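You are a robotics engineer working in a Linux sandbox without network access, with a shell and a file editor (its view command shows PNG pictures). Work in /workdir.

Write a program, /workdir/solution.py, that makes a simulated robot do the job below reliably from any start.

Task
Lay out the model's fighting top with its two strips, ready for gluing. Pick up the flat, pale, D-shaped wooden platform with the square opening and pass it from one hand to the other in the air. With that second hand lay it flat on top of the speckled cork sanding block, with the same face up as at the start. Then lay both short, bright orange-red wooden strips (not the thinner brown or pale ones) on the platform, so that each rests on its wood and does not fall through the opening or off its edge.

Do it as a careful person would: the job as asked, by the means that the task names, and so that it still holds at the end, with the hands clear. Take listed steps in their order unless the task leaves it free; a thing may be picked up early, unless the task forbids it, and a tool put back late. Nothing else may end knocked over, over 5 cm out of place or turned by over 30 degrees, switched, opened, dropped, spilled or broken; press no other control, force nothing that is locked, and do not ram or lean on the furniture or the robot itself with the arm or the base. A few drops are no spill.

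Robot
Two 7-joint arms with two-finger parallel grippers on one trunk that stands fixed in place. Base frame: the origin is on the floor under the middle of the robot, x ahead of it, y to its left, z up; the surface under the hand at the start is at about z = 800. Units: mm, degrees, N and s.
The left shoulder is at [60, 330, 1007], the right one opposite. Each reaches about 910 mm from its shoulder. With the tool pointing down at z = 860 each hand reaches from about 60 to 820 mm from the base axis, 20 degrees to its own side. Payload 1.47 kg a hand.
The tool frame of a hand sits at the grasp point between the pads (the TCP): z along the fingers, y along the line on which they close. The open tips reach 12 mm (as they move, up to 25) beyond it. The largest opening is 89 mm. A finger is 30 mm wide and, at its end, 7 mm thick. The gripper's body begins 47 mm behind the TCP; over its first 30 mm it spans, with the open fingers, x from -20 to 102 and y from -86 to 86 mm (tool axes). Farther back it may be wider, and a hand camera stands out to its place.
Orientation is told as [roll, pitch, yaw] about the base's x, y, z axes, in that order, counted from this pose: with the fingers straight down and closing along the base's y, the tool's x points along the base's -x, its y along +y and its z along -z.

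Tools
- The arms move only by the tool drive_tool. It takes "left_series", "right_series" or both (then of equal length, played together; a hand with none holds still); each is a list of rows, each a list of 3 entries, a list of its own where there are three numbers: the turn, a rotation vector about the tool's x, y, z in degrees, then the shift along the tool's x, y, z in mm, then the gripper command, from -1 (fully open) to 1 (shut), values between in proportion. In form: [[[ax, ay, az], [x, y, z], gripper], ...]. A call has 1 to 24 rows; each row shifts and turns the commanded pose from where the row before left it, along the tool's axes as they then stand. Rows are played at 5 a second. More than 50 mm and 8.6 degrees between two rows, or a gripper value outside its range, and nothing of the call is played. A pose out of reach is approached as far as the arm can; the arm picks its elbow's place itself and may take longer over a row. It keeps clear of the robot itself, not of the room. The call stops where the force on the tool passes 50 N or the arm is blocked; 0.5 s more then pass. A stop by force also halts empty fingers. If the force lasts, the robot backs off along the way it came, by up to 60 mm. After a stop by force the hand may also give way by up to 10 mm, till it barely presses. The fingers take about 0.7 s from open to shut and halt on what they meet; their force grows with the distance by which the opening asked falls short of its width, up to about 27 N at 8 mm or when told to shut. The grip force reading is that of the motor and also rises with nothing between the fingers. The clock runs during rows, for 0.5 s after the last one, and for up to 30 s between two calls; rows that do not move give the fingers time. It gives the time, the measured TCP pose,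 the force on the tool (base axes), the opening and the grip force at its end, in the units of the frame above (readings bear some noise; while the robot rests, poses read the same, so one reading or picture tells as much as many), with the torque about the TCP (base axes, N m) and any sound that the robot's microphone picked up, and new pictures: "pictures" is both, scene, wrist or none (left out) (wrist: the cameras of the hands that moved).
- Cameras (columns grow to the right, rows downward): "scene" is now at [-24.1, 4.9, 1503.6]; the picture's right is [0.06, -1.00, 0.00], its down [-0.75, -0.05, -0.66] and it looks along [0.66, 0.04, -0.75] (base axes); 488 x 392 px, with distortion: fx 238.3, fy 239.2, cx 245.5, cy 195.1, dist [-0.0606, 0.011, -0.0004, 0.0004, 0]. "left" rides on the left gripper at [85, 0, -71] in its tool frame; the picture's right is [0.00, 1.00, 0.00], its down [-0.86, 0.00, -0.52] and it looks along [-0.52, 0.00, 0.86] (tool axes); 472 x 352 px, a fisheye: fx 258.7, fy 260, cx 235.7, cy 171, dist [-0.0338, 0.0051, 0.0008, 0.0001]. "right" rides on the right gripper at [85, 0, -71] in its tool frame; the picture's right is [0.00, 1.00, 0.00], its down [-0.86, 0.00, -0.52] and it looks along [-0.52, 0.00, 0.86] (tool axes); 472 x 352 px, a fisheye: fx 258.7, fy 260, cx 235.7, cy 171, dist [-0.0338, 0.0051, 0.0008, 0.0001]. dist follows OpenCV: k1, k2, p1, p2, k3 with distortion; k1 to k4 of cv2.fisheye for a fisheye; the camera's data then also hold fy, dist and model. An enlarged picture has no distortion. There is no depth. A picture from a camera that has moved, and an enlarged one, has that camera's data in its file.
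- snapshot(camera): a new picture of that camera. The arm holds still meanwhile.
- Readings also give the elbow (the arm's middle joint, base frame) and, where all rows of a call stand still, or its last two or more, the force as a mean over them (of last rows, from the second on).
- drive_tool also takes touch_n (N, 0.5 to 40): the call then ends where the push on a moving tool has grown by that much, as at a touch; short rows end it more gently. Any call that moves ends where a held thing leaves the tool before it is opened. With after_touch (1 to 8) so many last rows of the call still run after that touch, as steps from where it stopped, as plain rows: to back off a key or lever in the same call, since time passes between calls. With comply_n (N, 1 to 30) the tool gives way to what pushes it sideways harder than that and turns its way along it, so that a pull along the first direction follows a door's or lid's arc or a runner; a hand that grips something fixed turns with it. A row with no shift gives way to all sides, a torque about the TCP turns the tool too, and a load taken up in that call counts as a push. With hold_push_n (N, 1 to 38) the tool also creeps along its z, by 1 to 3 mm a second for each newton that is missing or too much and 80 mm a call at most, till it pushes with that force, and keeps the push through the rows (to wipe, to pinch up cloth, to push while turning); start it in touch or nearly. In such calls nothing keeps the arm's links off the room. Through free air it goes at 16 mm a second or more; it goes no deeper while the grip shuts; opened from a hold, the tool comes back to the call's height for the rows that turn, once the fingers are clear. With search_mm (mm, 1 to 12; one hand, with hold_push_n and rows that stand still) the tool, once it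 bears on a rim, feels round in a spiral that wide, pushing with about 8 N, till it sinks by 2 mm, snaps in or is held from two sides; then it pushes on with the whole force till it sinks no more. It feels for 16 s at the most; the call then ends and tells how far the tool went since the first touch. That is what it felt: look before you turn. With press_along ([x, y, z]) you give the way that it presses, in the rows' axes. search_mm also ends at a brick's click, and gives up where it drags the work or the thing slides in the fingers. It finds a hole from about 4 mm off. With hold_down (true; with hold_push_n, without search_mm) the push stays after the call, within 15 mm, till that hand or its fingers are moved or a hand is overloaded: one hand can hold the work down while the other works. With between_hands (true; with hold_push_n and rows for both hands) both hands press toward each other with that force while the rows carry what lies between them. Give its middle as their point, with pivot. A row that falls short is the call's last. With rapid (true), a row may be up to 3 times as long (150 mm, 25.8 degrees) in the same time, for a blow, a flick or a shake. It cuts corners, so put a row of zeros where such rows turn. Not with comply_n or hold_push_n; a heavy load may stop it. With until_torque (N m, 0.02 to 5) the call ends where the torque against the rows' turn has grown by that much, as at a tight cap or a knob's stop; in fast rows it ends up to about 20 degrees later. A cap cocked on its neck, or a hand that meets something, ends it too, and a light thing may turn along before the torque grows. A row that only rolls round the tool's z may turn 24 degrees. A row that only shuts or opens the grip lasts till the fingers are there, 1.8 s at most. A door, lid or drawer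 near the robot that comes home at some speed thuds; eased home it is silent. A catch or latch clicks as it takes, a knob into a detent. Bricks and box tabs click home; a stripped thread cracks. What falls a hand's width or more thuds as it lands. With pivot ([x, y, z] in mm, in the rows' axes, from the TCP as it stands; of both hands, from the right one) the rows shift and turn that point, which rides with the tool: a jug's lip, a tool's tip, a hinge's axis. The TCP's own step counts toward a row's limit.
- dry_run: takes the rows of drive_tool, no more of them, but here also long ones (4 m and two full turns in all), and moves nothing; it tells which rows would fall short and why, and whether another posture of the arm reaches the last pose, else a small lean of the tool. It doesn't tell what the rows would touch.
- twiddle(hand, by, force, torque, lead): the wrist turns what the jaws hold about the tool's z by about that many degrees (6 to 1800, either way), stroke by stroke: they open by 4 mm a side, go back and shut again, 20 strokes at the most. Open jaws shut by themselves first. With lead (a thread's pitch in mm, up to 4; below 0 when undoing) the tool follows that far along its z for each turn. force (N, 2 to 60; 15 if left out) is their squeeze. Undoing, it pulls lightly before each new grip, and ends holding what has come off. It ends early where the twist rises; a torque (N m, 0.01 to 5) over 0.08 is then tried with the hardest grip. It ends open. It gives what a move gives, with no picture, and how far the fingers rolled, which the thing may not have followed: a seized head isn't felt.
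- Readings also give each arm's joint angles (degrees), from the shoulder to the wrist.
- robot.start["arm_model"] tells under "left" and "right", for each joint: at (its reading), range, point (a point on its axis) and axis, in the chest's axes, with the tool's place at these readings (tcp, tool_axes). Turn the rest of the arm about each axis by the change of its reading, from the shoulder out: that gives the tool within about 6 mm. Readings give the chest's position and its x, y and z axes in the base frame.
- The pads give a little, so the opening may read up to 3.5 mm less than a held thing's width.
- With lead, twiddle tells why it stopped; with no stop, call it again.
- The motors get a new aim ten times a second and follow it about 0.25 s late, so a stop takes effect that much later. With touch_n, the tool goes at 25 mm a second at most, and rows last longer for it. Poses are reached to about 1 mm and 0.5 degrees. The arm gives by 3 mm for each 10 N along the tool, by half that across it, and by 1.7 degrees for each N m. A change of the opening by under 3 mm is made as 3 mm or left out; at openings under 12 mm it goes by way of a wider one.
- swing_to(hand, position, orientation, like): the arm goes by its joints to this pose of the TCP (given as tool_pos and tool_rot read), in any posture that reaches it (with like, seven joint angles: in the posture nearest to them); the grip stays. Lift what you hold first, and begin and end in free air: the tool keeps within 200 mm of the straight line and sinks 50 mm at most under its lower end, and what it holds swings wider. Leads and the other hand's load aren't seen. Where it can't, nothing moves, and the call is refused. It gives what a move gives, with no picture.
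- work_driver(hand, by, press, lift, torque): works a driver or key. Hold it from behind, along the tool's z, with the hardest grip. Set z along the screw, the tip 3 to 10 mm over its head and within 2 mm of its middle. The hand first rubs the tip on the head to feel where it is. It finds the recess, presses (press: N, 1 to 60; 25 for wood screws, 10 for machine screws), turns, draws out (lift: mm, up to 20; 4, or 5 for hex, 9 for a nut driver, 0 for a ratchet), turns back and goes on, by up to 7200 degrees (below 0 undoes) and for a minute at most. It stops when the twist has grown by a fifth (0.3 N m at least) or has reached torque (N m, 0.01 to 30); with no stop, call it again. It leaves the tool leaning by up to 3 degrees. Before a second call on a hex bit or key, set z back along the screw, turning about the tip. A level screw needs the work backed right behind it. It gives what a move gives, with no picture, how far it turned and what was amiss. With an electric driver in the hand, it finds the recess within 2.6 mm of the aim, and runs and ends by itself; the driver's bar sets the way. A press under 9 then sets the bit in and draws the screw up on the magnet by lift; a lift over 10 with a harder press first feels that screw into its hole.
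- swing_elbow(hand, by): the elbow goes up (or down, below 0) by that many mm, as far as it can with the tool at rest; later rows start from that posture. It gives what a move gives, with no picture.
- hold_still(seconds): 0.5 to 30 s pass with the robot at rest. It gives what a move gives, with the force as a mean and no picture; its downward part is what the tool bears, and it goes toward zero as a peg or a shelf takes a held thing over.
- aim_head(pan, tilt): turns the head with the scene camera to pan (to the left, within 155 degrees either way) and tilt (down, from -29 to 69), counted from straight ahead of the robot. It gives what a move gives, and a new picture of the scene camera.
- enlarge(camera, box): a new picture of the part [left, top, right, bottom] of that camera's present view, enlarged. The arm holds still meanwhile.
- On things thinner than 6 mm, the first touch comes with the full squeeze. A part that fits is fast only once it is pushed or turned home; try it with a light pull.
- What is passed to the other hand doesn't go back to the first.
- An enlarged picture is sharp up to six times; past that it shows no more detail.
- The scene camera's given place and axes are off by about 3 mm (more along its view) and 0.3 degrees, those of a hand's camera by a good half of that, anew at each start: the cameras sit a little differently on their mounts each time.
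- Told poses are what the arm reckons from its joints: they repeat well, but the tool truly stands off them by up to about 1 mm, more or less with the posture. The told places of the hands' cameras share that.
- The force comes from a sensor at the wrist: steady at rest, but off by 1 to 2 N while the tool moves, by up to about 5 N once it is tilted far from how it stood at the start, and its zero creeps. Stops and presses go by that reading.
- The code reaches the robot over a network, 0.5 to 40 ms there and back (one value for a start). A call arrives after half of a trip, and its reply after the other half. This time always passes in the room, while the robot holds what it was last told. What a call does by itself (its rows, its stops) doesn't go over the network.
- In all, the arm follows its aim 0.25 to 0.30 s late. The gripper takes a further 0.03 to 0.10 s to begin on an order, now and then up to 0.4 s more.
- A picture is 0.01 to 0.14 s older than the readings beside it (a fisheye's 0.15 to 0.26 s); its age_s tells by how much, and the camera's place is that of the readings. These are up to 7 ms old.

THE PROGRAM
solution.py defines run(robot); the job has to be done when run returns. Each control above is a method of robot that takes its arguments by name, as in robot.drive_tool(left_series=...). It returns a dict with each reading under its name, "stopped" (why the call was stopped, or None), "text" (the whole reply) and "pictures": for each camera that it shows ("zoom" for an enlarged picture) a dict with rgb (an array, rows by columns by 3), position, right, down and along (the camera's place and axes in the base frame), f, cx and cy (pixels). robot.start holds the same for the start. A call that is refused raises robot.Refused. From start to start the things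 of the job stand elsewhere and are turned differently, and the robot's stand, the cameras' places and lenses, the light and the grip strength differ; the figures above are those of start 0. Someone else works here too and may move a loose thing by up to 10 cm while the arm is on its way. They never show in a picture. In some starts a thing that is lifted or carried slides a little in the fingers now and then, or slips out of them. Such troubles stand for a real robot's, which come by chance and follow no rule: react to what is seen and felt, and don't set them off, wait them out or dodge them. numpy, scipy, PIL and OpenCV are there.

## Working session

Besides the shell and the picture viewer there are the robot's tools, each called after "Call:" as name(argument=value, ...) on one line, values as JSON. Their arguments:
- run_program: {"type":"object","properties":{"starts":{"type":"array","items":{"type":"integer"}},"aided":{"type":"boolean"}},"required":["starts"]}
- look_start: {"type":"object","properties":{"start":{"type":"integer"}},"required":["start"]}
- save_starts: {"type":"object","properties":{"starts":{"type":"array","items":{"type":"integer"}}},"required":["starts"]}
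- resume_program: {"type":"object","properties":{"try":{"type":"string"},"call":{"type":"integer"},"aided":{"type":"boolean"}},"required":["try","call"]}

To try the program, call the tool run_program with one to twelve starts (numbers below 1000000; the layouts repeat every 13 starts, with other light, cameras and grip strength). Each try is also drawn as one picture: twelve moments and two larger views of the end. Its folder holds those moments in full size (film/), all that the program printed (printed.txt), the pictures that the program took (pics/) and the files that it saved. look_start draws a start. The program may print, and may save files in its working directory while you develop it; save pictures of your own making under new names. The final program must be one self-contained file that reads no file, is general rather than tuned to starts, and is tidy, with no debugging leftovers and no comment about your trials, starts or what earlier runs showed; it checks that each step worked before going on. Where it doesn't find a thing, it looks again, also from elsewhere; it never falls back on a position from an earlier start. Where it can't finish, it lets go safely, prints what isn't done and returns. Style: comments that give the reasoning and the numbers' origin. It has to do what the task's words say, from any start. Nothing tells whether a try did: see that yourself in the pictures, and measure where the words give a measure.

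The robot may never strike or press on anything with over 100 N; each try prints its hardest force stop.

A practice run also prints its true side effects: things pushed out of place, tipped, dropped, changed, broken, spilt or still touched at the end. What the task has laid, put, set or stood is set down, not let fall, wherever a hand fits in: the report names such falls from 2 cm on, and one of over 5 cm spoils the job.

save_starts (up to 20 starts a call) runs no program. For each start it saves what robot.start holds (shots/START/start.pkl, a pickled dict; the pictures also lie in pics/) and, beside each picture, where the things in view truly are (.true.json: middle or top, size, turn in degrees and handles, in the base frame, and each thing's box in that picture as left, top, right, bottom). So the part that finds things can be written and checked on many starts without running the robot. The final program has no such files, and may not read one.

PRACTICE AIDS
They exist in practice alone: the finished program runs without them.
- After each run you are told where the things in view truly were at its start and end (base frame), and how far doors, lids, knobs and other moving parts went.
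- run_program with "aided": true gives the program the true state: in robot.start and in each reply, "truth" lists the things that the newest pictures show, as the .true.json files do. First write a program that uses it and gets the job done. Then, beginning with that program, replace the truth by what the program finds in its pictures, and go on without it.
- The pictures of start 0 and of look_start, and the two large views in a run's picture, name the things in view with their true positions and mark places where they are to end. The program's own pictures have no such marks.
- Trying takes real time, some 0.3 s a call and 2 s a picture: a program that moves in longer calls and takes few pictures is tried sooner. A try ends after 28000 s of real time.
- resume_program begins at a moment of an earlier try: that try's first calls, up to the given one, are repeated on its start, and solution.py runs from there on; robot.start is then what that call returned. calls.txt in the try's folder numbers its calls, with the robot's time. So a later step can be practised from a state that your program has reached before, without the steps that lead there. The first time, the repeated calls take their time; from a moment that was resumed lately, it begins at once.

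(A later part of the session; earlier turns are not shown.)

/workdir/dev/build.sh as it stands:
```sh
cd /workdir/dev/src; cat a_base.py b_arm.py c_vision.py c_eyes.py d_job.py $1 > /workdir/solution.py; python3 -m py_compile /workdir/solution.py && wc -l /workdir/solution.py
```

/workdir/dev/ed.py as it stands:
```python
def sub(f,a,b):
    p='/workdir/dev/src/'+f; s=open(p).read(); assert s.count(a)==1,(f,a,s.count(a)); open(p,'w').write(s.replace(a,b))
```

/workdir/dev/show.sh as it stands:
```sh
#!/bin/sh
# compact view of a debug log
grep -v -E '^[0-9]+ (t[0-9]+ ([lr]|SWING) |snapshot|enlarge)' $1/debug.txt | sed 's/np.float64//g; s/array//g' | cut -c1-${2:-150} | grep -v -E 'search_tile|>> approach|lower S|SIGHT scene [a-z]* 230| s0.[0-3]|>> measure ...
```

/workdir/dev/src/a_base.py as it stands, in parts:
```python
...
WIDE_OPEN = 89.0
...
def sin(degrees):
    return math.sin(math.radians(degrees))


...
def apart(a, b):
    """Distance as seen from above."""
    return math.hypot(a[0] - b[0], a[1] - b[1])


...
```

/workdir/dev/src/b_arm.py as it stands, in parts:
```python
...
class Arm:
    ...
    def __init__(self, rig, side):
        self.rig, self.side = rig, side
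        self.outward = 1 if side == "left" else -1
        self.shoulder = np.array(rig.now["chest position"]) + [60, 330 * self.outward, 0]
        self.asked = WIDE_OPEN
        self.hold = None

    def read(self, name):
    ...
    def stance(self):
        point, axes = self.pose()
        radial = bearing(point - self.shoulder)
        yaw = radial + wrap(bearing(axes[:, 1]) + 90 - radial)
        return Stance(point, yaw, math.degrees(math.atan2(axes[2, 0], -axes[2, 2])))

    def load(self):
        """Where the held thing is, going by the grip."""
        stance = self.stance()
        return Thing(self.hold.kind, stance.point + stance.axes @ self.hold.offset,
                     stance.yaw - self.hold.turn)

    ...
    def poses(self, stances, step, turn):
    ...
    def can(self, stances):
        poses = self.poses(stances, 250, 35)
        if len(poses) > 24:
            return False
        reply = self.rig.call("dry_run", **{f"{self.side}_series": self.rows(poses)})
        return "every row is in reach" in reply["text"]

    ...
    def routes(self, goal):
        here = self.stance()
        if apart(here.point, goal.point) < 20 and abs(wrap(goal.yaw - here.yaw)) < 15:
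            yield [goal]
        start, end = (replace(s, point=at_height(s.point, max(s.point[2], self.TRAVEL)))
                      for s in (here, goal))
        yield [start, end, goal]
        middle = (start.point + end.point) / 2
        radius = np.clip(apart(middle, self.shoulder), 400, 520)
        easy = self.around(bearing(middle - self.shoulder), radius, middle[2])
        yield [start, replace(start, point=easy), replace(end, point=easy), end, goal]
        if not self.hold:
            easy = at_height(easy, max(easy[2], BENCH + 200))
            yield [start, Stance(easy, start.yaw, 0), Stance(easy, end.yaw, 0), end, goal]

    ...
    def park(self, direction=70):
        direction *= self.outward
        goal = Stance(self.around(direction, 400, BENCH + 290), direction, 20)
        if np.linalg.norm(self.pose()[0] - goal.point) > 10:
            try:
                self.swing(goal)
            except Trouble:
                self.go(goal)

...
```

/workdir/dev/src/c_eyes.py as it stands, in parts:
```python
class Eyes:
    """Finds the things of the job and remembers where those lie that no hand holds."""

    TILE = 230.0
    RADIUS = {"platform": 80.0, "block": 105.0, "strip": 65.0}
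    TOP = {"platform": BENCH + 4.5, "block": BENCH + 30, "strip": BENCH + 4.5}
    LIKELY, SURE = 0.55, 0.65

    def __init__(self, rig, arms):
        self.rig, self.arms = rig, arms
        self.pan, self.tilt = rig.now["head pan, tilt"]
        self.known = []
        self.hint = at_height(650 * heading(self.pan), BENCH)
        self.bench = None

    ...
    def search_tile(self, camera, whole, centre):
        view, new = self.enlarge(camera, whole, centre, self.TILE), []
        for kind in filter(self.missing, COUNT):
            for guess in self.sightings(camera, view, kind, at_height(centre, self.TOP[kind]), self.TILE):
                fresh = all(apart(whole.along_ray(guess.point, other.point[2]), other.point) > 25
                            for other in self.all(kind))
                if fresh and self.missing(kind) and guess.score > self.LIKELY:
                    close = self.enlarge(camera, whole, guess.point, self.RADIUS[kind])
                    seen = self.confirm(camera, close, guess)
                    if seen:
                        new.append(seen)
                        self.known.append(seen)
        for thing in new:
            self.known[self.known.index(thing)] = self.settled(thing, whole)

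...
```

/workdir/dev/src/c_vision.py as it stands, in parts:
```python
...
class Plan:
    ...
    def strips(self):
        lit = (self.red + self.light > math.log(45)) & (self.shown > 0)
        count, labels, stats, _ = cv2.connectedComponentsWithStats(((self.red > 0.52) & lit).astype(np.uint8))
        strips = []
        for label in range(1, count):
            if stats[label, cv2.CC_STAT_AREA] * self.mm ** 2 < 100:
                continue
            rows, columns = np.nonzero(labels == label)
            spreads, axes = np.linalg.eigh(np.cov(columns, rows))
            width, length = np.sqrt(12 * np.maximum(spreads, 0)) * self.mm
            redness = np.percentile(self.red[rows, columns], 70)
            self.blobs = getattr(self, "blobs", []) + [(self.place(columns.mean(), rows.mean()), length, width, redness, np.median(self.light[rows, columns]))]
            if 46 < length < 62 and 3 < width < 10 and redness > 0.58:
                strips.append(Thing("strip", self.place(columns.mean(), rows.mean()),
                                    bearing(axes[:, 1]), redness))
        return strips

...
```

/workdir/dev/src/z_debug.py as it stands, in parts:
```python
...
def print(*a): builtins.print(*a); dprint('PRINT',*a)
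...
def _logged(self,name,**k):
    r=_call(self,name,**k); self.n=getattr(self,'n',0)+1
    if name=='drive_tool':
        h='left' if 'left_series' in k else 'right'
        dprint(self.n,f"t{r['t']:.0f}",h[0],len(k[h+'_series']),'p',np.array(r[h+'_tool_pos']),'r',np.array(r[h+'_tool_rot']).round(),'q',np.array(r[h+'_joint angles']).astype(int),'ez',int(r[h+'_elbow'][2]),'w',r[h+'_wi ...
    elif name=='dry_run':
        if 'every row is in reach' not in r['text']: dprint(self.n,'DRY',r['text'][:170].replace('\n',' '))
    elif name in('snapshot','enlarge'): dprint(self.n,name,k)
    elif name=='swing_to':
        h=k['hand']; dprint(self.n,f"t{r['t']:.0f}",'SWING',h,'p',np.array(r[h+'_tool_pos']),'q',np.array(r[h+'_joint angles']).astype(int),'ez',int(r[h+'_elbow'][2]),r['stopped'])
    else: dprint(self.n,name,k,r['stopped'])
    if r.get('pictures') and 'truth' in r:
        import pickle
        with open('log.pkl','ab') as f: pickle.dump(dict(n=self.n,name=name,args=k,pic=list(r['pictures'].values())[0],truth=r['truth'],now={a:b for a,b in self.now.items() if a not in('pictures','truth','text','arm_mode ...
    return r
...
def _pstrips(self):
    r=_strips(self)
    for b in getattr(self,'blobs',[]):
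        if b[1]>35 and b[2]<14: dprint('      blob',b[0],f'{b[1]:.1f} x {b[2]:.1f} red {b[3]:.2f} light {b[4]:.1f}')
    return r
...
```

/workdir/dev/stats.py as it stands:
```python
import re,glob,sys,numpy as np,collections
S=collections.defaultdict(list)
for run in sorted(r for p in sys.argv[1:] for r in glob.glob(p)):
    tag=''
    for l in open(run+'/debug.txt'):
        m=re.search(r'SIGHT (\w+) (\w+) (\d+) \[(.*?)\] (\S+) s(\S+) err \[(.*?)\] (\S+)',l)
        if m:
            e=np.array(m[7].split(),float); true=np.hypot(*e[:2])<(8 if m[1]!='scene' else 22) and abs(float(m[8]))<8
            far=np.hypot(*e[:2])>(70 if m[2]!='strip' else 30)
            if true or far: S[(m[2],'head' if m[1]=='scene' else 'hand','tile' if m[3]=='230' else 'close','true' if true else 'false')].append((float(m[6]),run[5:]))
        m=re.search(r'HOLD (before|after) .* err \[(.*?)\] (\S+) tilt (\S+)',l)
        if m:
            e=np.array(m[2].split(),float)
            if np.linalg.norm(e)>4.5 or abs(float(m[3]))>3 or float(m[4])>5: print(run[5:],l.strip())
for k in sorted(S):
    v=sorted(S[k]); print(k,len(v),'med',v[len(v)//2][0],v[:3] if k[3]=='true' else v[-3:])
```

```bash
cd /workdir && PYTHONPATH=dev:$PYTHONPATH python3 - <<'E'
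from ed import sub
sub('c_vision.py',"""            if 46 < length < 62 and 3 < width < 10 and redness > 0.58:""","""            orange = 0.58 < redness < 1 and np.median(self.blue[rows, columns]) < -0.2
            if orange and 46 < length < 62 and 2.5 < width < 10:""")
sub('c_vision.py',"np.median(self.light[rows, columns]))]","np.median(self.blue[rows, columns]))]")
sub('z_debug.py',"light {b[4]:.1f}","blue {b[4]:.2f}")
sub('c_eyes.py',"LIKELY, SURE = 0.55, 0.65","LIKELY, SURE = 0.55, 0.6")
sub('c_eyes.py',"""                    if seen:
                        new""","""                    if seen and (kind != "block" or seen.score > 0.7):
                        new""")
sub('b_arm.py',"""        self.asked = WIDE_OPEN
        self.hold = None
""","""        self.facing = rig.now["head pan, tilt"][0]
        self.asked = WIDE_OPEN
        self.hold = None
""")
sub('b_arm.py',"        direction *= self.outward\n","        direction = self.facing + self.outward * direction\n")
sub('b_arm.py',"""        if len(poses) > 24:
            return False
""","""        tightest = min(200, *map(self.stretch, (self.stance(), *stances))) - 10
        if len(poses) > 24 or min(map(self.stretch, self.poses(stances, self.STEP, self.TURN))) < tightest:
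            return False
""")
sub('b_arm.py',"radius = np.clip(apart(middle, self.shoulder), 400, 520)","radius = np.clip(apart(middle, self.shoulder), 380, 460) + 150 * sin(goal.lean)")
sub('z_debug.py',"    elif name in('snapshot'","    elif name in('snapshot'")
E
sh dev/build.sh z_debug.py; python3 -c "
import pickle
s=pickle.load(open('/workdir/shots/0/start.pkl','rb'))
print([j['range'] for j in s['arm_model']['left']['joints']] if 'joints' in s['arm_model']['left'] else s['arm_model']['left'])"
```

```text
1149 /workdir/solution.py
{'at': [66.84, -40.72, -37.47, 124.31, -23.35, 90.09, -143.32], 'range': [[-175.0, 175.0], [-116.0, 118.0], [-175.0, 175.0], [-3.0, 181.0], [-175.0, 175.0], [-95.0, 178.0], [-175.0, 175.0]], 'point': [[60.0, 330.0, 0.0], [60.0, 330.0, 0.0], [-15.2, 505.7, 222.1], [26.6, 489.3, 249.3], [319.6, 309.4, 320.6], [319.6, 309.4, 320.6], [380.5, 264.0, 223.5]], 'axis': [[0.0, 0.0, -1.0], [0.9194, 0.3933, 0.0], [0.2565, -0.5998, -0.7579], [0.5484, 0.736, -0.3968], [-0.802, 0.5973, -0.0005], [0.5973, 0.802, -0.0006], [0.0011, -0.0001, 1.0]], 'slides': [False, False, False, False, False, False, False], 'tcp': [380.3, 264.0, 73.7], 'tool_axes': [[-1.0, -0.0001, 0.0011], [-0.0001, 1.0, 0.0001], [-0.0011, 0.0001, -1.0]]}
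```

Call:
run_program(starts=[22,23,24,25,26,27,28,29,30,31,32,33], aided=true)

```text
start 22: the program ran to its end; ended at 328 s after 204 calls; force stops 0; side effects: none; picture: runs/020_start22/film.png
truly, at the start (base frame, mm): fighting top middle [483.0, 621.0, 805.0], turned -41.0 degrees; sanding block middle [374.0, 303.0, 815.0], turned 90.0 degrees; notched trestletree middle [786.0, 495.0, 805.0], turned -158.0 degrees; notched trestletree middle [123.0, 467.0, 802.0], turned 171.0 degrees; pin vice middle [375.0, 645.0, 810.0], turned 23.0 degrees; walnut batten middle [497.0, 551.0, 804.0], turned -84.0 degrees; glue tube cap middle [364.0, 677.0, 810.0], turned -96.0 degrees; glue tube middle [383.0, 675.0, 807.0], turned -96.0 degrees; nail file middle [447.0, 658.0, 805.0], turned 33.0 degrees; black bottle cap middle [434.0, 682.0, 807.0], turned -45.0 degrees; paper scrap middle [422.0, 703.0, 804.0], its own corners [[396.0, 693.0, 803.0], [432.0, 663.0, 803.0], [457.0, 723.0, 804.0], [421.0, 731.0, 806.0]], 100% lying open; empty zip bag middle [577.0, 549.0, 804.0], its own corners [[508.0, 587.0, 804.0], [565.0, 465.0, 804.0], [649.0, 505.0, 804.0], [591.0, 627.0, 804.0]], 100% lying open; marker cap middle [338.0, 730.0, 807.0], turned -159.0 degrees; steel rule middle [346.0, 729.0, 803.0], turned -164.0 degrees; lime strip middle [405.0, 734.0, 804.0], turned -164.0 degrees; narrow lime strip middle [430.0, 735.0, 804.0], turned -164.0 degrees
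truly, at the end (base frame, mm): fighting top middle [368.0, 303.0, 832.0], turned -90.0 degrees; sanding block middle [374.0, 303.0, 815.0], turned 90.0 degrees; notched trestletree middle [389.0, 302.0, 835.0], turned 89.0 degrees; notched trestletree middle [347.0, 301.0, 835.0], turned -89.0 degrees
truly, parts that move: drill switch turns from -12 (shut) to 12 (open) degrees: -12 at the start, -12 to -12 on the way, -12 at the end; drill quill slides from 0 (shut) to 30 (open) mm: -0 at the start, -0 to -0 on the way, -0 at the end; drill chuck turns from 0 (shut) to 360 (open) degrees: 0 at the start, 0 to 0 on the way, 0 at the end
Done: the platform lies on the block with both strips on it.

start 23: the program ran to its end; ended at 210 s after 149 calls; force stops 0; side effects: none; picture: runs/020_start23/film.png
truly, at the start (base frame, mm): fighting top middle [781.0, 97.0, 805.0], turned -86.0 degrees; sanding block middle [451.0, 42.0, 815.0], turned -167.0 degrees; notched trestletree middle [705.0, -178.0, 805.0], turned -155.0 degrees; notched trestletree middle [471.0, 366.0, 802.0], turned 180.0 degrees; walnut batten middle [741.0, 37.0, 804.0], turned -129.0 degrees; empty zip bag middle [796.0, -20.0, 804.0], its own corners [[774.0, 56.0, 804.0], [729.0, -71.0, 804.0], [816.0, -102.0, 804.0], [861.0, 24.0, 804.0]], 100% lying open; pin vice middle [721.0, 191.0, 810.0], turned -22.0 degrees; glue tube cap middle [736.0, 221.0, 810.0], turned -141.0 degrees; glue tube middle [748.0, 206.0, 807.0], turned -141.0 degrees; marker cap middle [755.0, 276.0, 807.0], turned 156.0 degrees; steel rule middle [761.0, 270.0, 803.0], turned 151.0 degrees; nail file middle [782.0, 149.0, 805.0], turned -12.0 degrees; cotton rag middle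 [740.0, -398.0, 801.0], its own corners [[664.0, -344.0, 801.0], [665.0, -346.0, 803.0], [815.0, -348.0, 802.0], [814.0, -347.0, 801.0]], 52% lying open
truly, at the end (base frame, mm): fighting top middle [449.0, 41.0, 832.0], turned -166.0 degrees; sanding block middle [451.0, 42.0, 815.0], turned -167.0 degrees; notched trestletree middle [454.0, 18.0, 835.0], turned -168.0 degrees; notched trestletree middle [440.0, 63.0, 835.0], turned -166.0 degrees
truly, parts that move: vice knob turns from 0 (shut) to 2160 (open) degrees: 0 at the start, 0 to 0 on the way, 0 at the end; drill switch turns from -12 (shut) to 12 (open) degrees: -12 at the start, -12 to -12 on the way, -12 at the end; drill chuck turns from 0 (shut) to 360 (open) degrees: 0 at the start, 0 to 0 on the way, 0 at the end; drill quill slides from 0 (shut) to 30 (open) mm: -0 at the start, -0 to -0 on the way, -0 at the end
Trying again: the left hand missed the strip.
Trying again: the strip isn't where it was.
Done: the platform lies on the block with both strips on it.

start 24: the program ran to its end; ended at 191 s after 132 calls; force stops 0; side effects: none; picture: runs/020_start24/film.png
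truly, at the start (base frame, mm): fighting top middle [731.0, 147.0, 805.0], turned -86.0 degrees; sanding block middle [453.0, 105.0, 815.0], turned -26.0 degrees; notched trestletree middle [743.0, -107.0, 805.0], turned -173.0 degrees; notched trestletree middle [442.0, 9.0, 802.0], turned -49.0 degrees; empty zip bag middle [746.0, 30.0, 804.0], its own corners [[724.0, 106.0, 804.0], [679.0, -21.0, 804.0], [766.0, -52.0, 804.0], [811.0, 74.0, 804.0]], 100% lying open; cotton rag middle [690.0, -348.0, 801.0], its own corners [[614.0, -294.0, 801.0], [615.0, -296.0, 803.0], [765.0, -298.0, 802.0], [764.0, -297.0, 801.0]], 52% lying open; pin vice middle [671.0, 241.0, 810.0], turned -22.0 degrees
truly, at the end (base frame, mm): fighting top middle [452.0, 105.0, 832.0], turned 154.0 degrees; sanding block middle [453.0, 105.0, 815.0], turned -26.0 degrees; notched trestletree middle [440.0, 86.0, 835.0], turned 154.0 degrees; notched trestletree middle [459.0, 130.0, 835.0], turned 154.0 degrees
truly, parts that move: drill switch turns from -12 (shut) to 12 (open) degrees: -12 at the start, -12 to -12 on the way, -12 at the end; drill chuck turns from 0 (shut) to 360 (open) degrees: 0 at the start, 0 to 0 on the way, 0 at the end
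Done: the platform lies on the block with both strips on it.

start 25: the program ran to its end; ended at 441 s after 257 calls; force stops 0; side effects: none; picture: runs/020_start25/film.png
truly, at the start (base frame, mm): fighting top middle [389.0, 573.0, 805.0], turned -135.0 degrees; sanding block middle [374.0, 408.0, 815.0], turned -120.0 degrees; notched trestletree middle [716.0, 500.0, 805.0], turned -105.0 degrees; notched trestletree middle [246.0, 368.0, 802.0], turned -34.0 degrees; walnut batten middle [462.0, 586.0, 804.0], turned -84.0 degrees; empty zip bag middle [541.0, 585.0, 804.0], its own corners [[472.0, 622.0, 804.0], [530.0, 501.0, 804.0], [613.0, 540.0, 804.0], [556.0, 662.0, 804.0]], 100% lying open; pin vice middle [339.0, 680.0, 810.0], turned 23.0 degrees; nail file middle [412.0, 694.0, 805.0], turned 33.0 degrees; black bottle cap middle [398.0, 717.0, 807.0], turned -45.0 degrees; glue tube middle [348.0, 710.0, 807.0], turned -96.0 degrees; glue tube cap middle [329.0, 712.0, 810.0], turned -96.0 degrees; paper scrap middle [386.0, 738.0, 804.0], its own corners [[360.0, 729.0, 803.0], [397.0, 698.0, 803.0], [421.0, 758.0, 804.0], [385.0, 767.0, 806.0]], 100% lying open; cutting mat middle [555.0, 697.0, 801.0], turned -45.0 degrees; crosstree middle [521.0, 746.0, 804.0], turned -5.0 degrees; narrow lime strip middle [395.0, 770.0, 804.0], turned -164.0 degrees; lime strip middle [370.0, 769.0, 804.0], turned -164.0 degrees
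truly, at the end (base frame, mm): fighting top middle [373.0, 410.0, 832.0], turned -120.0 degrees; sanding block middle [374.0, 408.0, 815.0], turned -120.0 degrees; notched trestletree middle [393.0, 398.0, 835.0], turned -120.0 degrees; notched trestletree middle [350.0, 419.0, 835.0], turned -121.0 degrees
truly, parts that move: drill switch turns from -12 (shut) to 12 (open) degrees: -12 at the start, -12 to -12 on the way, -12 at the end; drill chuck turns from 0 (shut) to 360 (open) degrees: 0 at the start, 0 to 0 on the way, 0 at the end; drill quill slides from 0 (shut) to 30 (open) mm: -0 at the start, -0 to -0 on the way, -0 at the end
Trying again: the right hand didn't arrive (out of reach).
Trying again: the right hand didn't arrive (out of reach).
Done: the platform lies on the block with both strips on it.

start 26: the program ran to its end; ended at 203 s after 142 calls; force stops 0; side effects: none; picture: runs/020_start26/film.png
truly, at the start (base frame, mm): fighting top middle [822.0, 140.0, 805.0], turned 86.0 degrees; sanding block middle [507.0, 55.0, 815.0], turned 39.0 degrees; notched trestletree middle [732.0, -151.0, 805.0], turned -131.0 degrees; notched trestletree middle [413.0, 328.0, 802.0], turned 162.0 degrees; pin vice middle [721.0, 241.0, 810.0], turned -22.0 degrees; marker cap middle [755.0, 326.0, 807.0], turned 156.0 degrees; glue tube middle [748.0, 256.0, 807.0], turned -141.0 degrees; steel rule middle [761.0, 320.0, 803.0], turned 151.0 degrees; black bottle cap middle [789.0, 225.0, 807.0], turned -90.0 degrees; nail file middle [782.0, 199.0, 805.0], turned -12.0 degrees; paper scrap middle [795.0, 248.0, 804.0], its own corners [[770.0, 260.0, 803.0], [774.0, 213.0, 803.0], [834.0, 238.0, 804.0], [815.0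, 269.0, 806.0]], 100% lying open; lime strip middle [806.0, 282.0, 804.0], turned 151.0 degrees; flat marker middle [807.0, 303.0, 807.0], turned 156.0 degrees; narrow lime strip middle [824.0, 265.0, 804.0], turned 151.0 degrees
truly, at the end (base frame, mm): fighting top middle [507.0, 54.0, 832.0], turned -141.0 degrees; sanding block middle [507.0, 55.0, 815.0], turned 39.0 degrees; notched trestletree middle [491.0, 72.0, 835.0], turned -141.0 degrees; notched trestletree middle [518.0, 34.0, 835.0], turned -139.0 degrees
truly, parts that move: drill switch turns from -12 (shut) to 12 (open) degrees: -12 at the start, -12 to -12 on the way, -12 at the end; drill quill slides from 0 (shut) to 30 (open) mm: -0 at the start, -0 to -0 on the way, -0 at the end; drill feed lever turns from 0 (shut) to 60 (open) degrees: -0 at the start, -0 to -0 on the way, -0 at the end
Done: the platform lies on the block with both strips on it.

start 27: the program ran to its end; ended at 207 s after 137 calls; force stops 0; side effects: none; picture: runs/020_start27/film.png
truly, at the start (base frame, mm): fighting top middle [731.0, 97.0, 805.0], turned -86.0 degrees; sanding block middle [432.0, 45.0, 815.0], turned 147.0 degrees; notched trestletree middle [782.0, -160.0, 805.0], turned 97.0 degrees; notched trestletree middle [550.0, -52.0, 802.0], turned -150.0 degrees; cotton rag middle [690.0, -398.0, 801.0], its own corners [[614.0, -344.0, 801.0], [615.0, -346.0, 803.0], [765.0, -348.0, 802.0], [764.0, -347.0, 801.0]], 52% lying open; pin vice middle [671.0, 191.0, 810.0], turned -22.0 degrees; empty zip bag middle [746.0, -20.0, 804.0], its own corners [[724.0, 56.0, 804.0], [679.0, -71.0, 804.0], [766.0, -102.0, 804.0], [811.0, 24.0, 804.0]], 100% lying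 open; glue tube cap middle [686.0, 221.0, 810.0], turned -141.0 degrees
truly, at the end (base frame, mm): fighting top middle [433.0, 46.0, 832.0], turned 147.0 degrees; sanding block middle [432.0, 45.0, 815.0], turned 147.0 degrees; notched trestletree middle [445.0, 67.0, 835.0], turned -33.0 degrees; notched trestletree middle [417.0, 28.0, 835.0], turned 147.0 degrees
truly, parts that move: vice knob turns from 0 (shut) to 2160 (open) degrees: 0 at the start, 0 to 0 on the way, 0 at the end; sanding disc turns from 0 (shut) to 360 (open) degrees: 0 at the start, 0 to 0 on the way, 0 at the end; drill switch turns from -12 (shut) to 12 (open) degrees: -12 at the start, -12 to -12 on the way, -12 at the end; drill chuck turns from 0 (shut) to 360 (open) degrees: 0 at the start, 0 to 0 on the way, 0 at the end; drill quill slides from 0 (shut) to 30 (open) mm: -0 at the start, -0 to -0 on the way, -0 at the end; drill feed lever turns from 0 (shut) to 60 (open) degrees: -0 at the start, -0 to -0 on the way, -0 at the end
Done: the platform lies on the block with both strips on it.

start 28: the program ran to its end; ended at 213 s after 149 calls; force stops 0; side effects: none; picture: runs/020_start28/film.png
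truly, at the start (base frame, mm): fighting top middle [831.0, 97.0, 805.0], turned -86.0 degrees; sanding block middle [570.0, -103.0, 815.0], turned -10.0 degrees; notched trestletree middle [745.0, -197.0, 805.0], turned -6.0 degrees; notched trestletree middle [491.0, 46.0, 802.0], turned -115.0 degrees; pin vice middle [771.0, 191.0, 810.0], turned -22.0 degrees; glue tube middle [798.0, 206.0, 807.0], turned -141.0 degrees; walnut batten middle [791.0, 37.0, 804.0], turned -129.0 degrees; marker cap middle [805.0, 276.0, 807.0], turned 156.0 degrees; steel rule middle [811.0, 270.0, 803.0], turned 151.0 degrees; nail file middle [832.0, 149.0, 805.0], turned -12.0 degrees
truly, at the end (base frame, mm): fighting top middle [571.0, -104.0, 832.0], turned 169.0 degrees; sanding block middle [571.0, -102.0, 815.0], turned -11.0 degrees; notched trestletree middle [575.0, -82.0, 835.0], turned -12.0 degrees; notched trestletree middle [562.0, -126.0, 835.0], turned 169.0 degrees
truly, parts that move: drill switch turns from -12 (shut) to 12 (open) degrees: -12 at the start, -12 to -12 on the way, -12 at the end; drill chuck turns from 0 (shut) to 360 (open) degrees: 0 at the start, 0 to 0 on the way, 0 at the end; drill quill slides from 0 (shut) to 30 (open) mm: -0 at the start, -0 to -0 on the way, -0 at the end
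Done: the platform lies on the block with both strips on it.

start 29: the program ran to its end; ended at 183 s after 130 calls; force stops 0; side effects: none; picture: runs/020_start29/film.png
truly, at the start (base frame, mm): fighting top middle [781.0, 97.0, 805.0], turned -86.0 degrees; sanding block middle [438.0, -43.0, 815.0], turned -119.0 degrees; notched trestletree middle [775.0, -166.0, 805.0], turned 65.0 degrees; notched trestletree middle [423.0, 227.0, 802.0], turned -100.0 degrees; pin vice middle [721.0, 191.0, 810.0], turned -22.0 degrees; glue tube middle [748.0, 206.0, 807.0], turned -141.0 degrees; marker cap middle [755.0, 276.0, 807.0], turned 156.0 degrees; steel rule middle [761.0, 270.0, 803.0], turned 151.0 degrees
truly, at the end (base frame, mm): fighting top middle [438.0, -44.0, 832.0], turned -119.0 degrees; sanding block middle [438.0, -43.0, 815.0], turned -119.0 degrees; notched trestletree middle [459.0, -57.0, 835.0], turned 62.0 degrees; notched trestletree middle [417.0, -35.0, 835.0], turned -119.0 degrees
truly, parts that move: serving bobbin slides from 0 (shut) to 130 (open) mm: 0 at the start, 0 to 0 on the way, 0 at the end; drill switch turns from -12 (shut) to 12 (open) degrees: -12 at the start, -12 to -12 on the way, -12 at the end; serving lay shaft turns from 0 (shut) to 360 (open) degrees: -0 at the start, -0 to -0 on the way, -0 at the end; serving crank turns from 0 (shut) to 360 (open) degrees: -0 at the start, -0 to -0 on the way, -0 at the end; drill feed lever turns from 0 (shut) to 60 (open) degrees: -0 at the start, -0 to -0 on the way, -0 at the end; drill quill slides from 0 (shut) to 30 (open) mm: -0 at the start, -0 to -0 on the way, -0 at the end; drill chuck turns from 0 (shut) to 360 (open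) degrees: 0 at the start, 0 to 0 on the way, 0 at the end
Done: the platform lies on the block with both strips on it.

start 30: the program ran to its end; ended at 232 s after 166 calls; force stops 0; side effects: none; picture: runs/020_start30/film.png
truly, at the start (base frame, mm): fighting top middle [781.0, 97.0, 805.0], turned -86.0 degrees; sanding block middle [452.0, -43.0, 815.0], turned -163.0 degrees; notched trestletree middle [887.0, -166.0, 805.0], turned 91.0 degrees; notched trestletree middle [585.0, 405.0, 802.0], turned -116.0 degrees; pin vice middle [721.0, 191.0, 810.0], turned -22.0 degrees; marker cap middle [755.0, 277.0, 807.0], turned 156.0 degrees; glue tube middle [748.0, 206.0, 807.0], turned -141.0 degrees; steel rule middle [761.0, 270.0, 803.0], turned 151.0 degrees; black bottle cap middle [789.0, 175.0, 807.0], turned -90.0 degrees; nail file middle [782.0, 149.0, 805.0], turned -12.0 degrees; paper scrap middle [795.0, 198.0, 804.0], its own corners [[770.0, 210.0, 803.0], [774.0, 163.0, 803.0], [834.0, 188.0, 804.0], [815.0, 219.0, 806.0]], 100% lying open; lime strip middle [806.0, 232.0, 804.0], turned 151.0 degrees; flat marker middle [807.0, 253.0, 807.0], turned 156.0 degrees
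truly, at the end (base frame, mm): fighting top middle [452.0, -40.0, 832.0], turned -161.0 degrees; sanding block middle [452.0, -43.0, 815.0], turned -163.0 degrees; notched trestletree middle [456.0, -60.0, 835.0], turned 18.0 degrees; notched trestletree middle [441.0, -18.0, 835.0], turned -162.0 degrees
truly, parts that move: drill switch turns from -12 (shut) to 12 (open) degrees: -12 at the start, -12 to -12 on the way, -12 at the end; drill chuck turns from 0 (shut) to 360 (open) degrees: 0 at the start, 0 to 0 on the way, 0 at the end; drill quill slides from 0 (shut) to 30 (open) mm: -0 at the start, -0 to -0 on the way, -0 at the end; drill feed lever turns from 0 (shut) to 60 (open) degrees: -0 at the start, -0 to -0 on the way, -0 at the end; sanding disc turns from 0 (shut) to 360 (open) degrees: 0 at the start, 0 to 0 on the way, 0 at the end
Trying again: the left hand missed the strip.
Trying again: the strip isn't where it was.
Done: the platform lies on the block with both strips on it.

start 31: the program ran to its end; ended at 180 s after 127 calls; force stops 0; side effects: none; picture: runs/020_start31/film.png
truly, at the start (base frame, mm): fighting top middle [781.0, 97.0, 805.0], turned -86.0 degrees; sanding block middle [464.0, -134.0, 815.0], turned -180.0 degrees; notched trestletree middle [456.0, -28.0, 802.0], turned -78.0 degrees; pin vice middle [721.0, 191.0, 810.0], turned -22.0 degrees; glue tube middle [748.0, 206.0, 807.0], turned -141.0 degrees; marker cap middle [755.0, 276.0, 807.0], turned 156.0 degrees; steel rule middle [761.0, 270.0, 803.0], turned 151.0 degrees; cotton rag middle [740.0, -398.0, 801.0], its own corners [[664.0, -344.0, 801.0], [665.0, -346.0, 803.0], [815.0, -348.0, 802.0], [814.0, -347.0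, 801.0]], 52% lying open
truly, at the end (base frame, mm): fighting top middle [462.0, -134.0, 832.0], turned 180.0 degrees; sanding block middle [464.0, -134.0, 815.0], turned -180.0 degrees; notched trestletree middle [463.0, -112.0, 835.0], turned -1.0 degrees; notched trestletree middle [460.0, -159.0, 835.0], turned 178.0 degrees
truly, parts that move: drill chuck turns from 0 (shut) to 360 (open) degrees: 0 at the start, 0 to 0 on the way, 0 at the end; drill switch turns from -12 (shut) to 12 (open) degrees: -12 at the start, -12 to -12 on the way, -12 at the end; drill quill slides from 0 (shut) to 30 (open) mm: -0 at the start, -0 to -0 on the way, -0 at the end
Done: the platform lies on the block with both strips on it.

start 32: the program ran to its end; ended at 175 s after 128 calls; force stops 0; side effects: none; picture: runs/020_start32/film.png
truly, at the start (base frame, mm): fighting top middle [731.0, 97.0, 805.0], turned -86.0 degrees; sanding block middle [523.0, -161.0, 815.0], turned 104.0 degrees; notched trestletree middle [710.0, -143.0, 805.0], turned 113.0 degrees; notched trestletree middle [471.0, 221.0, 802.0], turned 79.0 degrees; pin vice middle [671.0, 191.0, 810.0], turned -22.0 degrees; glue tube cap middle [686.0, 221.0, 810.0], turned -141.0 degrees; empty zip bag middle [746.0, -20.0, 804.0], its own corners [[724.0, 56.0, 804.0], [679.0, -71.0, 804.0], [766.0, -102.0, 804.0], [811.0, 24.0, 804.0]], 100% lying open; glue tube middle [698.0, 206.0, 807.0], turned -141.0 degrees; marker cap middle [705.0, 276.0, 807.0], turned 156.0 degrees; steel rule middle [711.0, 270.0, 803.0], turned 151.0 degrees; cotton rag middle [690.0, -398.0, 801.0], its own corners [[614.0, -344.0, 801.0], [615.0, -346.0, 803.0], [765.0,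 -348.0, 802.0], [764.0, -347.0, 801.0]], 52% lying open; black bottle cap middle [739.0, 175.0, 807.0], turned -90.0 degrees; nail file middle [732.0, 149.0, 805.0], turned -12.0 degrees; paper scrap middle [745.0, 198.0, 804.0], its own corners [[720.0, 210.0, 803.0], [724.0, 163.0, 803.0], [784.0, 188.0, 804.0], [765.0, 219.0, 806.0]], 100% lying open; lime strip middle [756.0, 232.0, 804.0], turned 151.0 degrees; flat marker middle [757.0, 253.0, 807.0], turned 156.0 degrees
truly, at the end (base frame, mm): fighting top middle [522.0, -160.0, 832.0], turned -76.0 degrees; sanding block middle [523.0, -161.0, 815.0], turned 104.0 degrees; notched trestletree middle [543.0, -157.0, 835.0], turned 105.0 degrees; notched trestletree middle [499.0, -166.0, 835.0], turned 105.0 degrees
truly, parts that move: drill switch turns from -12 (shut) to 12 (open) degrees: -12 at the start, -12 to -12 on the way, -12 at the end; drill chuck turns from 0 (shut) to 360 (open) degrees: 0 at the start, 0 to 0 on the way, 0 at the end; drill quill slides from 0 (shut) to 30 (open) mm: -0 at the start, -0 to -0 on the way, -0 at the end
Done: the platform lies on the block with both strips on it.

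start 33: the program ran to its end; ended at 206 s after 152 calls; force stops 0; side effects: none; picture: runs/020_start33/film.png
truly, at the start (base frame, mm): fighting top middle [731.0, 97.0, 805.0], turned -86.0 degrees; sanding block middle [511.0, 12.0, 815.0], turned 5.0 degrees; notched trestletree middle [356.0, 127.0, 802.0], turned -83.0 degrees; walnut batten middle [691.0, 37.0, 804.0], turned -129.0 degrees; empty zip bag middle [746.0, -20.0, 804.0], its own corners [[724.0, 56.0, 804.0], [679.0, -71.0, 804.0], [766.0, -102.0, 804.0], [811.0, 24.0, 804.0]], 100% lying open; cotton rag middle [690.0, -398.0, 801.0], its own corners [[614.0, -344.0, 801.0], [615.0, -346.0, 803.0], [765.0, -348.0, 802.0], [764.0, -347.0, 801.0]], 52% lying open; pin vice middle [671.0, 191.0, 810.0], turned -22.0 degrees; nail file middle [732.0, 149.0, 805.0], turned -12.0 degrees
truly, at the end (base frame, mm): fighting top middle [516.0, 9.0, 832.0], turned -175.0 degrees; sanding block middle [511.0, 12.0, 815.0], turned 5.0 degrees; notched trestletree middle [518.0, -13.0, 835.0], turned 5.0 degrees; notched trestletree middle [512.0, 34.0, 835.0], turned 5.0 degrees
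Trying again: the left hand missed the strip.
Trying again: the strip isn't where it was.
Done: the platform lies on the block with both strips on it.
```

```bash
cd /workdir && python3 dev/stats.py 'runs/020*'; grep -n -B6 -A2 "didn't arrive" runs/020_start25/debug.txt | grep -v SIGHT | cut -c1-200; grep -c DRY runs/020*/debug.txt | tr '\n' ' '; for s in 23 30 33; do echo; grep -B14 -A1 "missed the" runs/020_start$s/debug.txt | cut -c1-160 | grep -v -E 'snapshot|enlarge|blob'; done
```

```text
('block', 'hand', 'close', 'false') 9 med 0.26 [(0.29, '020_start22'), (0.34, '020_start26'), (0.37, '020_start23')]
('block', 'hand', 'close', 'true') 34 med 0.88 [(0.75, '020_start27'), (0.75, '020_start32'), (0.82, '020_start26')]
('block', 'head', 'close', 'true') 19 med 0.91 [(0.69, '020_start29'), (0.8, '020_start22'), (0.83, '020_start28')]
('block', 'head', 'tile', 'true') 18 med 0.87 [(0.61, '020_start31'), (0.62, '020_start31'), (0.79, '020_start22')]
('platform', 'hand', 'close', 'false') 18 med 0.36 [(0.48, '020_start29'), (0.5, '020_start24'), (0.5, '020_start31')]
('platform', 'hand', 'close', 'true') 102 med 0.83 [(0.61, '020_start33'), (0.64, '020_start32'), (0.7, '020_start31')]
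('platform', 'hand', 'tile', 'false') 3 med 0.62 [(0.58, '020_start22'), (0.62, '020_start25'), (0.66, '020_start22')]
('platform', 'hand', 'tile', 'true') 2 med 0.69 [(0.68, '020_start25'), (0.69, '020_start22')]
('platform', 'head', 'close', 'false') 11 med 0.5 [(0.56, '020_start31'), (0.57, '020_start24'), (0.58, '020_start27')]
('platform', 'head', 'close', 'true') 11 med 0.74 [(0.64, '020_start28'), (0.7, '020_start26'), (0.7, '020_start32')]
('platform', 'head', 'tile', 'false') 1 med 0.56 [(0.56, '020_start22')]
('platform', 'head', 'tile', 'true') 10 med 0.72 [(0.68, '020_start26'), (0.68, '020_start32'), (0.71, '020_start24')]
('strip', 'hand', 'close', 'true') 91 med 0.77 [(0.69, '020_start30'), (0.69, '020_start30'), (0.69, '020_start33')]
('strip', 'hand', 'tile', 'true') 2 med 0.66 [(0.58, '020_start22'), (0.66, '020_start22')]
('strip', 'head', 'close', 'true') 26 med 0.77 [(0.71, '020_start31'), (0.72, '020_start24'), (0.72, '020_start24')]
('strip', 'head', 'tile', 'false') 2 med 0.94 [(0.68, '020_start33'), (0.94, '020_start30')]
('strip', 'head', 'tile', 'true') 36 med 0.68 [(0.61, '020_start31'), (0.62, '020_start30'), (0.63, '020_start27')]
264-132 t263 r 3 p [430.4 258.1 822.7] r [  -0.   58. -127.] q [-99 -48 151 112  -8 -35  29] ez 1164 w 84.0 F [0.3 0.  0.3] 
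265->> take right ('pass', 180, 58) ('platform', array([448.4, 282.9, 803. ]), np.float64(-126.9))
266-133 t264 r 1 p [430.4 258.1 822.8] r [  -0.   58. -127.] q [-98 -48 151 112  -8 -35  29] ez 1164 w 74.1 F [ 0.5 -0.1  0.3] 
267-134 t266 r 5 p [429.9 257.8 877.3] r [   1.   58. -126.] q [-97 -40 149 115 -11 -30  28] ez 1201 w 74.1 F [0.4 0.  0.1] 
268->> approach 
269-136 t268 r 11 p [454.5 252.  894.2] r [ -1.  58. -78.] q [-135  -74  152   35  -91  -68   85] ez 1043 w 74.1 F [ 0.4  0.3 -0.1] 
270:PRINT Trying again: the right hand didn't arrive (out of reach).
271->> back_off
272->> pass_platform
273->> size_up_block
274->> approach 
275-138 t270 r 3 p [454.4 252.1 894.3] r [  0.  58. -77.] q [-136  -77  150   27  -91  -69   89] ez 1026 w 74.1 F [ 0.3  0.2 -0.2] 
276:PRINT Trying again: the right hand didn't arrive (out of reach).
277->> back_off
278->> put_aside right
runs/020_start22/debug.txt:3 runs/020_start23/debug.txt:0 runs/020_start24/debug.txt:6 runs/020_start25/debug.txt:1 runs/020_start26/debug.txt:0 runs/020_start27/debug.txt:0 runs/020_start28/debug.txt:0 runs/020_start29/debug.txt:0 runs/020_start30/debug.txt:0 runs/020_start31/debug.txt:0 runs/020_start32/debug.txt:0 runs/020_start33/debug.txt:0 
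   SIGHT left strip 65 [473.  365.4 804.5] 179.8 s0.79 err [ 2.  -0.6  1. ] -0.2 tilt 0
68 t107 l 5 p [472.7 365.  856.4] r [ -0.   0. 180.] q [-30  -1  26 137   0  43  -5] ez 1301 w 19.6 F [0.1 0.2 0. ] 
>> lower Stance(point=array([473. , 365.4, 826.8]), yaw=-0.1671479948830381, lean=0)
69 t109 l 7 p [473.5 365.3 833.1] r [ -0.  -0. 180.] q [-30   2  25 138  -1  39  -3] ez 1298 w 19.6 F [0.  0.2 0.2] 
70 t111 l 11 p [473.2 365.2 825.3] r [  0.   0. 180.] q [-30   3  25 139  -1  37  -3] ez 1297 w 19.6 F [0.1 0.1 0.4] TOUCH
71 t112 l 2 p [473.2 365.2 825.3] r [  0.   0. 180.] q [-30   3  25 139  -1  37  -4] ez 1297 w 19.6 F [0.1 0.3 0.1] 
<< lower -1.4909083394701383
72 t113 l 3 p [472.8 365.9 825.5] r [ -0.   0. 180.] q [-30   3  25 139  -2  37  -3] ez 1297 w 19.6 F [ 0.2  0.3 -0.1] 
>> take left ('carry', 180, 0) ('strip', array([473. , 365.4, 804.5]), -180.2)
73 t114 l 1 p [472.8 365.9 825.5] r [ -0.   0. 180.] q [-30   3  25 139  -2  37  -3] ez 1297 w 0.0 F [0.2 0.1 0.1] 
74 t116 l 1 p [472.8 365.9 825.5] r [ -0.   0. 180.] q [-30   3  25 139  -2  37  -3] ez 1297 w 19.9 F [ 0.1  0.1 -0.1] 
PRINT Trying again: the left hand missed the strip.
>> back_off

   SIGHT left strip 65 [584.5 408.4 804.5] 64.1 s0.71 err [-0.5  3.4  1. ] 0.1 tilt 0
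84 t127 l 5 p [583.8 409.1 856.6] r [  -0.    0. -116.] q [-41  22  36 111 -17  51  67] ez 1261 w 19.6 F [-0.1  0.1  0.3] 
>> lower Stance(point=array([584.5, 408.4, 826.8]), yaw=64.11080332837847, lean=0)
85 t129 l 7 p [584.6 408.2 832.4] r [   0.   -0. -116.] q [-41  25  35 112 -19  48  68] ez 1253 w 19.6 F [-0.1  0.1  0.8] 
86 t131 l 10 p [585.1 408.2 825. ] r [  -0.    0. -116.] q [-40  26  34 112 -20  47  69] ez 1251 w 19.6 F [0.  0.3 1. ] TOUCH
87 t132 l 2 p [585.1 408.2 825. ] r [  -0.    0. -116.] q [-40  26  34 112 -20  47  69] ez 1251 w 19.6 F [-0.1  0.3  0.7] 
<< lower -1.7909083394700929
88 t133 l 3 p [584.8 408.1 825.1] r [   0.   -0. -116.] q [-40  26  34 112 -19  47  69] ez 1250 w 19.6 F [-0.1  0.1  0.8] 
>> take left ('carry', 0, 0) ('strip', array([584.5, 408.4, 804.5]), 64.1)
89 t134 l 1 p [584.8 408.2 825. ] r [   0.   -0. -116.] q [-40  26  34 112 -19  47  69] ez 1250 w 0.0 F [0.  0.2 0.7] 
90 t135 l 1 p [584.8 408.2 825. ] r [   0.   -0. -116.] q [-40  26  34 112 -19  47  69] ez 1250 w 20.0 F [0.  0.2 0.8] 
PRINT Trying again: the left hand missed the strip.
>> back_off

   SIGHT left strip 65 [358.3 123.3 804.5] 96.8 s0.74 err [ 2.3 -3.7  1. ] -0.2 tilt 0
102 t141 l 5 p [358.2 123.6 856.7] r [ 0.  0. 96.] q [  9 -11  25 148   7  42 -54] ez 1303 w 20.0 F [0.  0.1 0.1] 
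>> lower Stance(point=array([358.3, 123.3, 826.8]), yaw=276.78139823570734, lean=0)
103 t143 l 7 p [358.3 123.2 832.1] r [ 0. -0. 97.] q [  8  -7  26 149   5  37 -51] ez 1304 w 20.0 F [ 0.1 -0.1  0.1] 
104 t145 l 10 p [358.7 122.8 825.2] r [ 0.  0. 97.] q [  8  -6  26 149   5  36 -52] ez 1303 w 20.0 F [-0.4  0.1  0.5] TOUCH
105 t146 l 2 p [358.7 122.9 825.2] r [ 0.  0. 97.] q [  8  -6  26 149   5  35 -52] ez 1302 w 20.0 F [-0.2  0.3  0.4] 
<< lower -1.5909083394700474
106 t147 l 3 p [357.6 122.9 825.2] r [ 0. -0. 97.] q [  8  -6  26 149   4  36 -51] ez 1303 w 20.0 F [-0.1 -0.3  0.2] 
>> take left ('carry', 180, 0) ('strip', array([358.3, 123.3, 804.5]), 96.8)
107 t148 l 1 p [357.6 124.1 825.3] r [ 0. -0. 97.] q [  8  -6  26 149   4  36 -52] ez 1303 w 0.0 F [ 0.  -0.3  0.7] 
108 t149 l 1 p [357.6 123.  825.2] r [ 0. -0. 97.] q [  8  -6  26 149   4  36 -51] ez 1303 w 20.0 F [-0.2 -0.4  0.2] 
PRINT Trying again: the left hand missed the strip.
>> back_off
```

```bash
cd /workdir && sh dev/show.sh runs/020_start22 150 | grep -v blob | head -70; grep -E 'HOLD|lower [-0-9]|set_down|platform 80' runs/020_start33/debug.txt | head -16 | cut -c1-130
```

```text
>> pass_platform
>> search 
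   SIGHT scene block 105 [370.5 300.2 830. ] 90.0 s0.80 err [-3.5 -2.8  0. ] 0.0 tilt 0
   SIGHT scene block 105 [356.5 311.1 830. ] 19.4 s0.45 err [-17.5   8.1   0. ] -70.6 tilt 0
   SIGHT scene strip 65 [782.1 489.2 804.5] -157.6 s0.74 err [-3.9 -5.8 -2. ] 0.4 tilt 0
<< approach ('right', None)
   SIGHT right block 105 [372.5 303.3 830. ] 90.0 s0.88 err [-1.5  0.3  0. ] -0.0 tilt 0
   SIGHT right block 105 [372.5 303.3 830. ] 90.0 s0.88 err [-1.5  0.3  0. ] -0.0 tilt 0
>> search 
   SIGHT left platform 230 [422.7 661.3 804.5] 303.4 s0.58 err [-60.3  40.3  -2. ] -15.6 tilt 0
   SIGHT left strip 230 [792.8 492.7 804.5] -159.5 s0.58 err [ 6.8 -2.3 -2. ] -1.5 tilt 0
   SIGHT left platform 230 [ 327.8 1334.6  804.5] 223.1 s0.66 err [-155.2  713.6   -2. ] -95.9 tilt 0
55 aim_head {'pan': 81.5, 'tilt': 45.6} None
68 aim_head {'pan': 1.5, 'tilt': 45.6} None
82 aim_head {'pan': 41.5, 'tilt': 45.6} None
   SIGHT left platform 230 [484.4 619.8 804.5] 319.0 s0.69 err [ 1.4 -1.2 -2. ] -0.0 tilt 0
   SIGHT left platform 80 [484.  619.5 804.5] 319.2 s0.85 err [ 1.  -1.5 -2. ] 0.2 tilt 0
   SIGHT left strip 230 [121.7 465.2 804.5] 170.5 s0.66 err [-1.3 -1.8  1. ] -0.5 tilt 0
   SIGHT left strip 65 [121.9 464.4 804.5] 170.4 s0.80 err [-1.1 -2.6  1. ] -0.6 tilt 0
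>> reach_for ('platform', ([484. , 619.5, 804.5]), (319.2)) 
<< approach ('left', ('pass', 0, 58))
   SIGHT left platform 80 [482.2 622.6 804.5] 319.1 s0.83 err [-0.8  1.6 -2. ] 0.1 tilt 0
   SIGHT left platform 80 [542.3 571.3 804.5] 205.6 s0.47 err [ 59.3 -49.7  -2. ] -113.4 tilt 0
<< lower 1.6014330791186921
>> take left ('pass', 0, 58) ('platform', ([482.2, 622.6, 804.5]), (319.1))
<< approach ('left', (([494.5, 301.3, 875. ]), -75))
   HOLD before [-8.7  0.  22.1] 58 err [-0.8  1.9  0.1] -0.5 tilt 1
   hold fits [(0.79, 0.0), (0.79, 0.6), (0.79, 0.6)]
   HOLD after [-8.5 -0.  22.4] 57.7 err [-0.7  1.5  0.1] -0.5 tilt 1
>> lay_platform
<< approach ('right', (([372.5, 303.3, 833. ]), (269.9860923538067)))
   HOLD before [ 6.7  0.  35.2] 60 err [0.4 2.  0.5] -0.1 tilt 1
   hold fits [(0.86, 0.0), (0.85, -1.4), (0.85, -1.4)]
   HOLD after [ 5.8 -0.  33.7] 60.2 err [0.4 0.2 0.5] -0.1 tilt 1
>> set_down right [372.5 303.3 833. ] 269.9860923538067 
<< lower 1.5644134747009275
   cork [[1. 1. 1. 1. 1. 1. 1. 1. 1.]]
   SIGHT right platform 80 [371.3 304.2 833. ] 270.2 s0.83 err [-0.7  0.2 -0.5] 0.2 tilt 0
   SIGHT right block 105 [373.5 303.3 830. ] 90.0 s0.86 err [-0.5 -0.7  0. ] -0.0 tilt 0
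>> lay_strip ('platform', ([371.3, 304.2, 833. ]), (270.2)) 1
>> reach_for ('strip', ([782.1, 489.2, 804.5]), -157.6) 
<< approach ('left', ('carry', 180, 30))
   SIGHT left strip 65 [784.9 495.9 804.5] -157.6 s0.73 err [-1.1  0.9 -2. ] 0.4 tilt 0
<< lower 1.3974308932350823
>> take left ('carry', 180, 30) ('strip', ([784.9, 495.9, 804.5]), -157.6)
<< approach ('left', 180)
   HOLD before [-12.5   0.   22.9] 30 err [ 0.4  1.2 -0.1] -0.7 tilt 0
   HOLD after [-12.5  -0.   22.9] 30.2 err [ 0.4  1.2 -0.1] -0.7 tilt 0
   SIGHT left platform 80 [372.3 304.9 833. ] 270.0 s0.83 err [ 0.3  0.9 -0.5] 0.0 tilt 0
>> set_down left [395.8 303.5 836. ] 450.0375560118186 
<< lower -0.07430768427877865
   SIGHT left platform 80 [372.7 305.  833. ] 269.9 s0.77 err [ 0.7  1.  -0.5] -0.1 tilt 0
   SIGHT left platform 80 [371.  304.7 833. ] 270.4 s0.84 err [ 1.   0.7 -0.5] 0.4 tilt 0
   SIGHT left strip 65 [395.4 303.  836. ] 89.9 s0.73 err [ 1.4  1.  -0.5] -0.1 tilt 0
>> lay_strip ('platform', ([371. , 304.7, 833. ]), (270.4)) -1
>> reach_for ('strip', ([121.9, 464.4, 804.5]), 170.4) 
169 DRY left hand would fall short: row 5, 6, 7 (row 5: the arm would meet the robot's body; short by 18.0 mm and 6.0 degrees; another posture of the 
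170 DRY left hand would fall short: row 8, 9, 10 (row 8: the arm would meet the robot's body; short by 8.0 mm and 0.0 degrees; another posture of the 
171 DRY left hand would fall short: row 8, 9, 10 (row 8: the arm would meet the robot's body; short by 6.0 mm and 1.0 degrees; another posture of the 
<< approach ('left', ('carry', 0, 45))
   SIGHT left strip 65 [124.4 465.4 804.5] 171.3 s0.77 err [ 1.4 -1.6  1. ] 0.3 tilt 0
<< lower -1.4899745070049448
>> take left ('carry', 0, 45) ('strip', ([124.4, 465.4, 804.5]), 171.3)
<< approach ('left', 0)
   HOLD before [-12.9   0.   22.8] 45 err [-0.5  0.9 -0. ] -0.4 tilt 1
   HOLD after [-12.9   0.   22.8] 44.8 err [-0.5  0.9 -0. ] -0.4 tilt 1
   SIGHT left platform 80 [371.6 304.9 833. ] 271.0 s0.74 err [ 1.6  0.9 -0.5] 1.0 tilt 0
>> set_down left [348.1 303.  836. ] 270.95288681463245 
<< lower 0.2518269491661158
   SIGHT left platform 80 [371.5 304.9 833. ] 270.5 s0.74 err [1.5 0.9 0.5] 0.5 tilt 0
   SIGHT scene platform 80 [730.7 101.3 804.5] 273.9 s0.75 err [-0.3  4.3 -2. ] -0.1 tilt 0
   SIGHT scene platform 80 [744.5  25.3 804.5] 70.2 s0.49 err [ 13.5 -71.7  -2. ] 156.2 tilt 0
   SIGHT left platform 80 [732.5  95.6 804.5] 274.0 s0.78 err [ 1.5 -1.4 -2. ] -0.0 tilt 0
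   SIGHT left platform 80 [734.8  55.7 804.5] 93.0 s0.22 err [  3.8 -41.3  -2. ] 179.0 tilt 0
<< lower 1.8014330791187376
   HOLD before [-8.7  0.  22.1] 58 err [ 1.  -1.2  0.7] -0.1 tilt 0
   HOLD after [-8.7 -0.  22.2] 58.3 err [ 1.1 -1.3  0.7] -0.1 tilt 0
   HOLD before [ 6.7  0.  35.2] 60 err [-3.1  0.8 -0.3] 0.5 tilt 1
   HOLD after [ 7.8 -0.  37.2] 60.3 err [-0.9  1.  -0.3] 0.5 tilt 1
>> set_down right [514.   12.1 833. ] 185.37954963893205 
<< lower 0.5233197481406933
   SIGHT right platform 80 [514.3  12.2 833. ] 185.0 s0.83 err [-0.7  1.2 -0.5] -0.0 tilt 0
   SIGHT right platform 80 [560.1   3.  833. ] 0.4 s0.25 err [45.1 -8.  -0.5] 175.4 tilt 0
<< lower 1.7641647734984645
   HOLD before [-13.    0.   22.4] 60 err [-0.6  0.2 -0.6] -0.0 tilt 0
   HOLD after [-13.3  -0.   21.8] 60.0 err [-1.4  0.2 -0.6] -0.0 tilt 0
```

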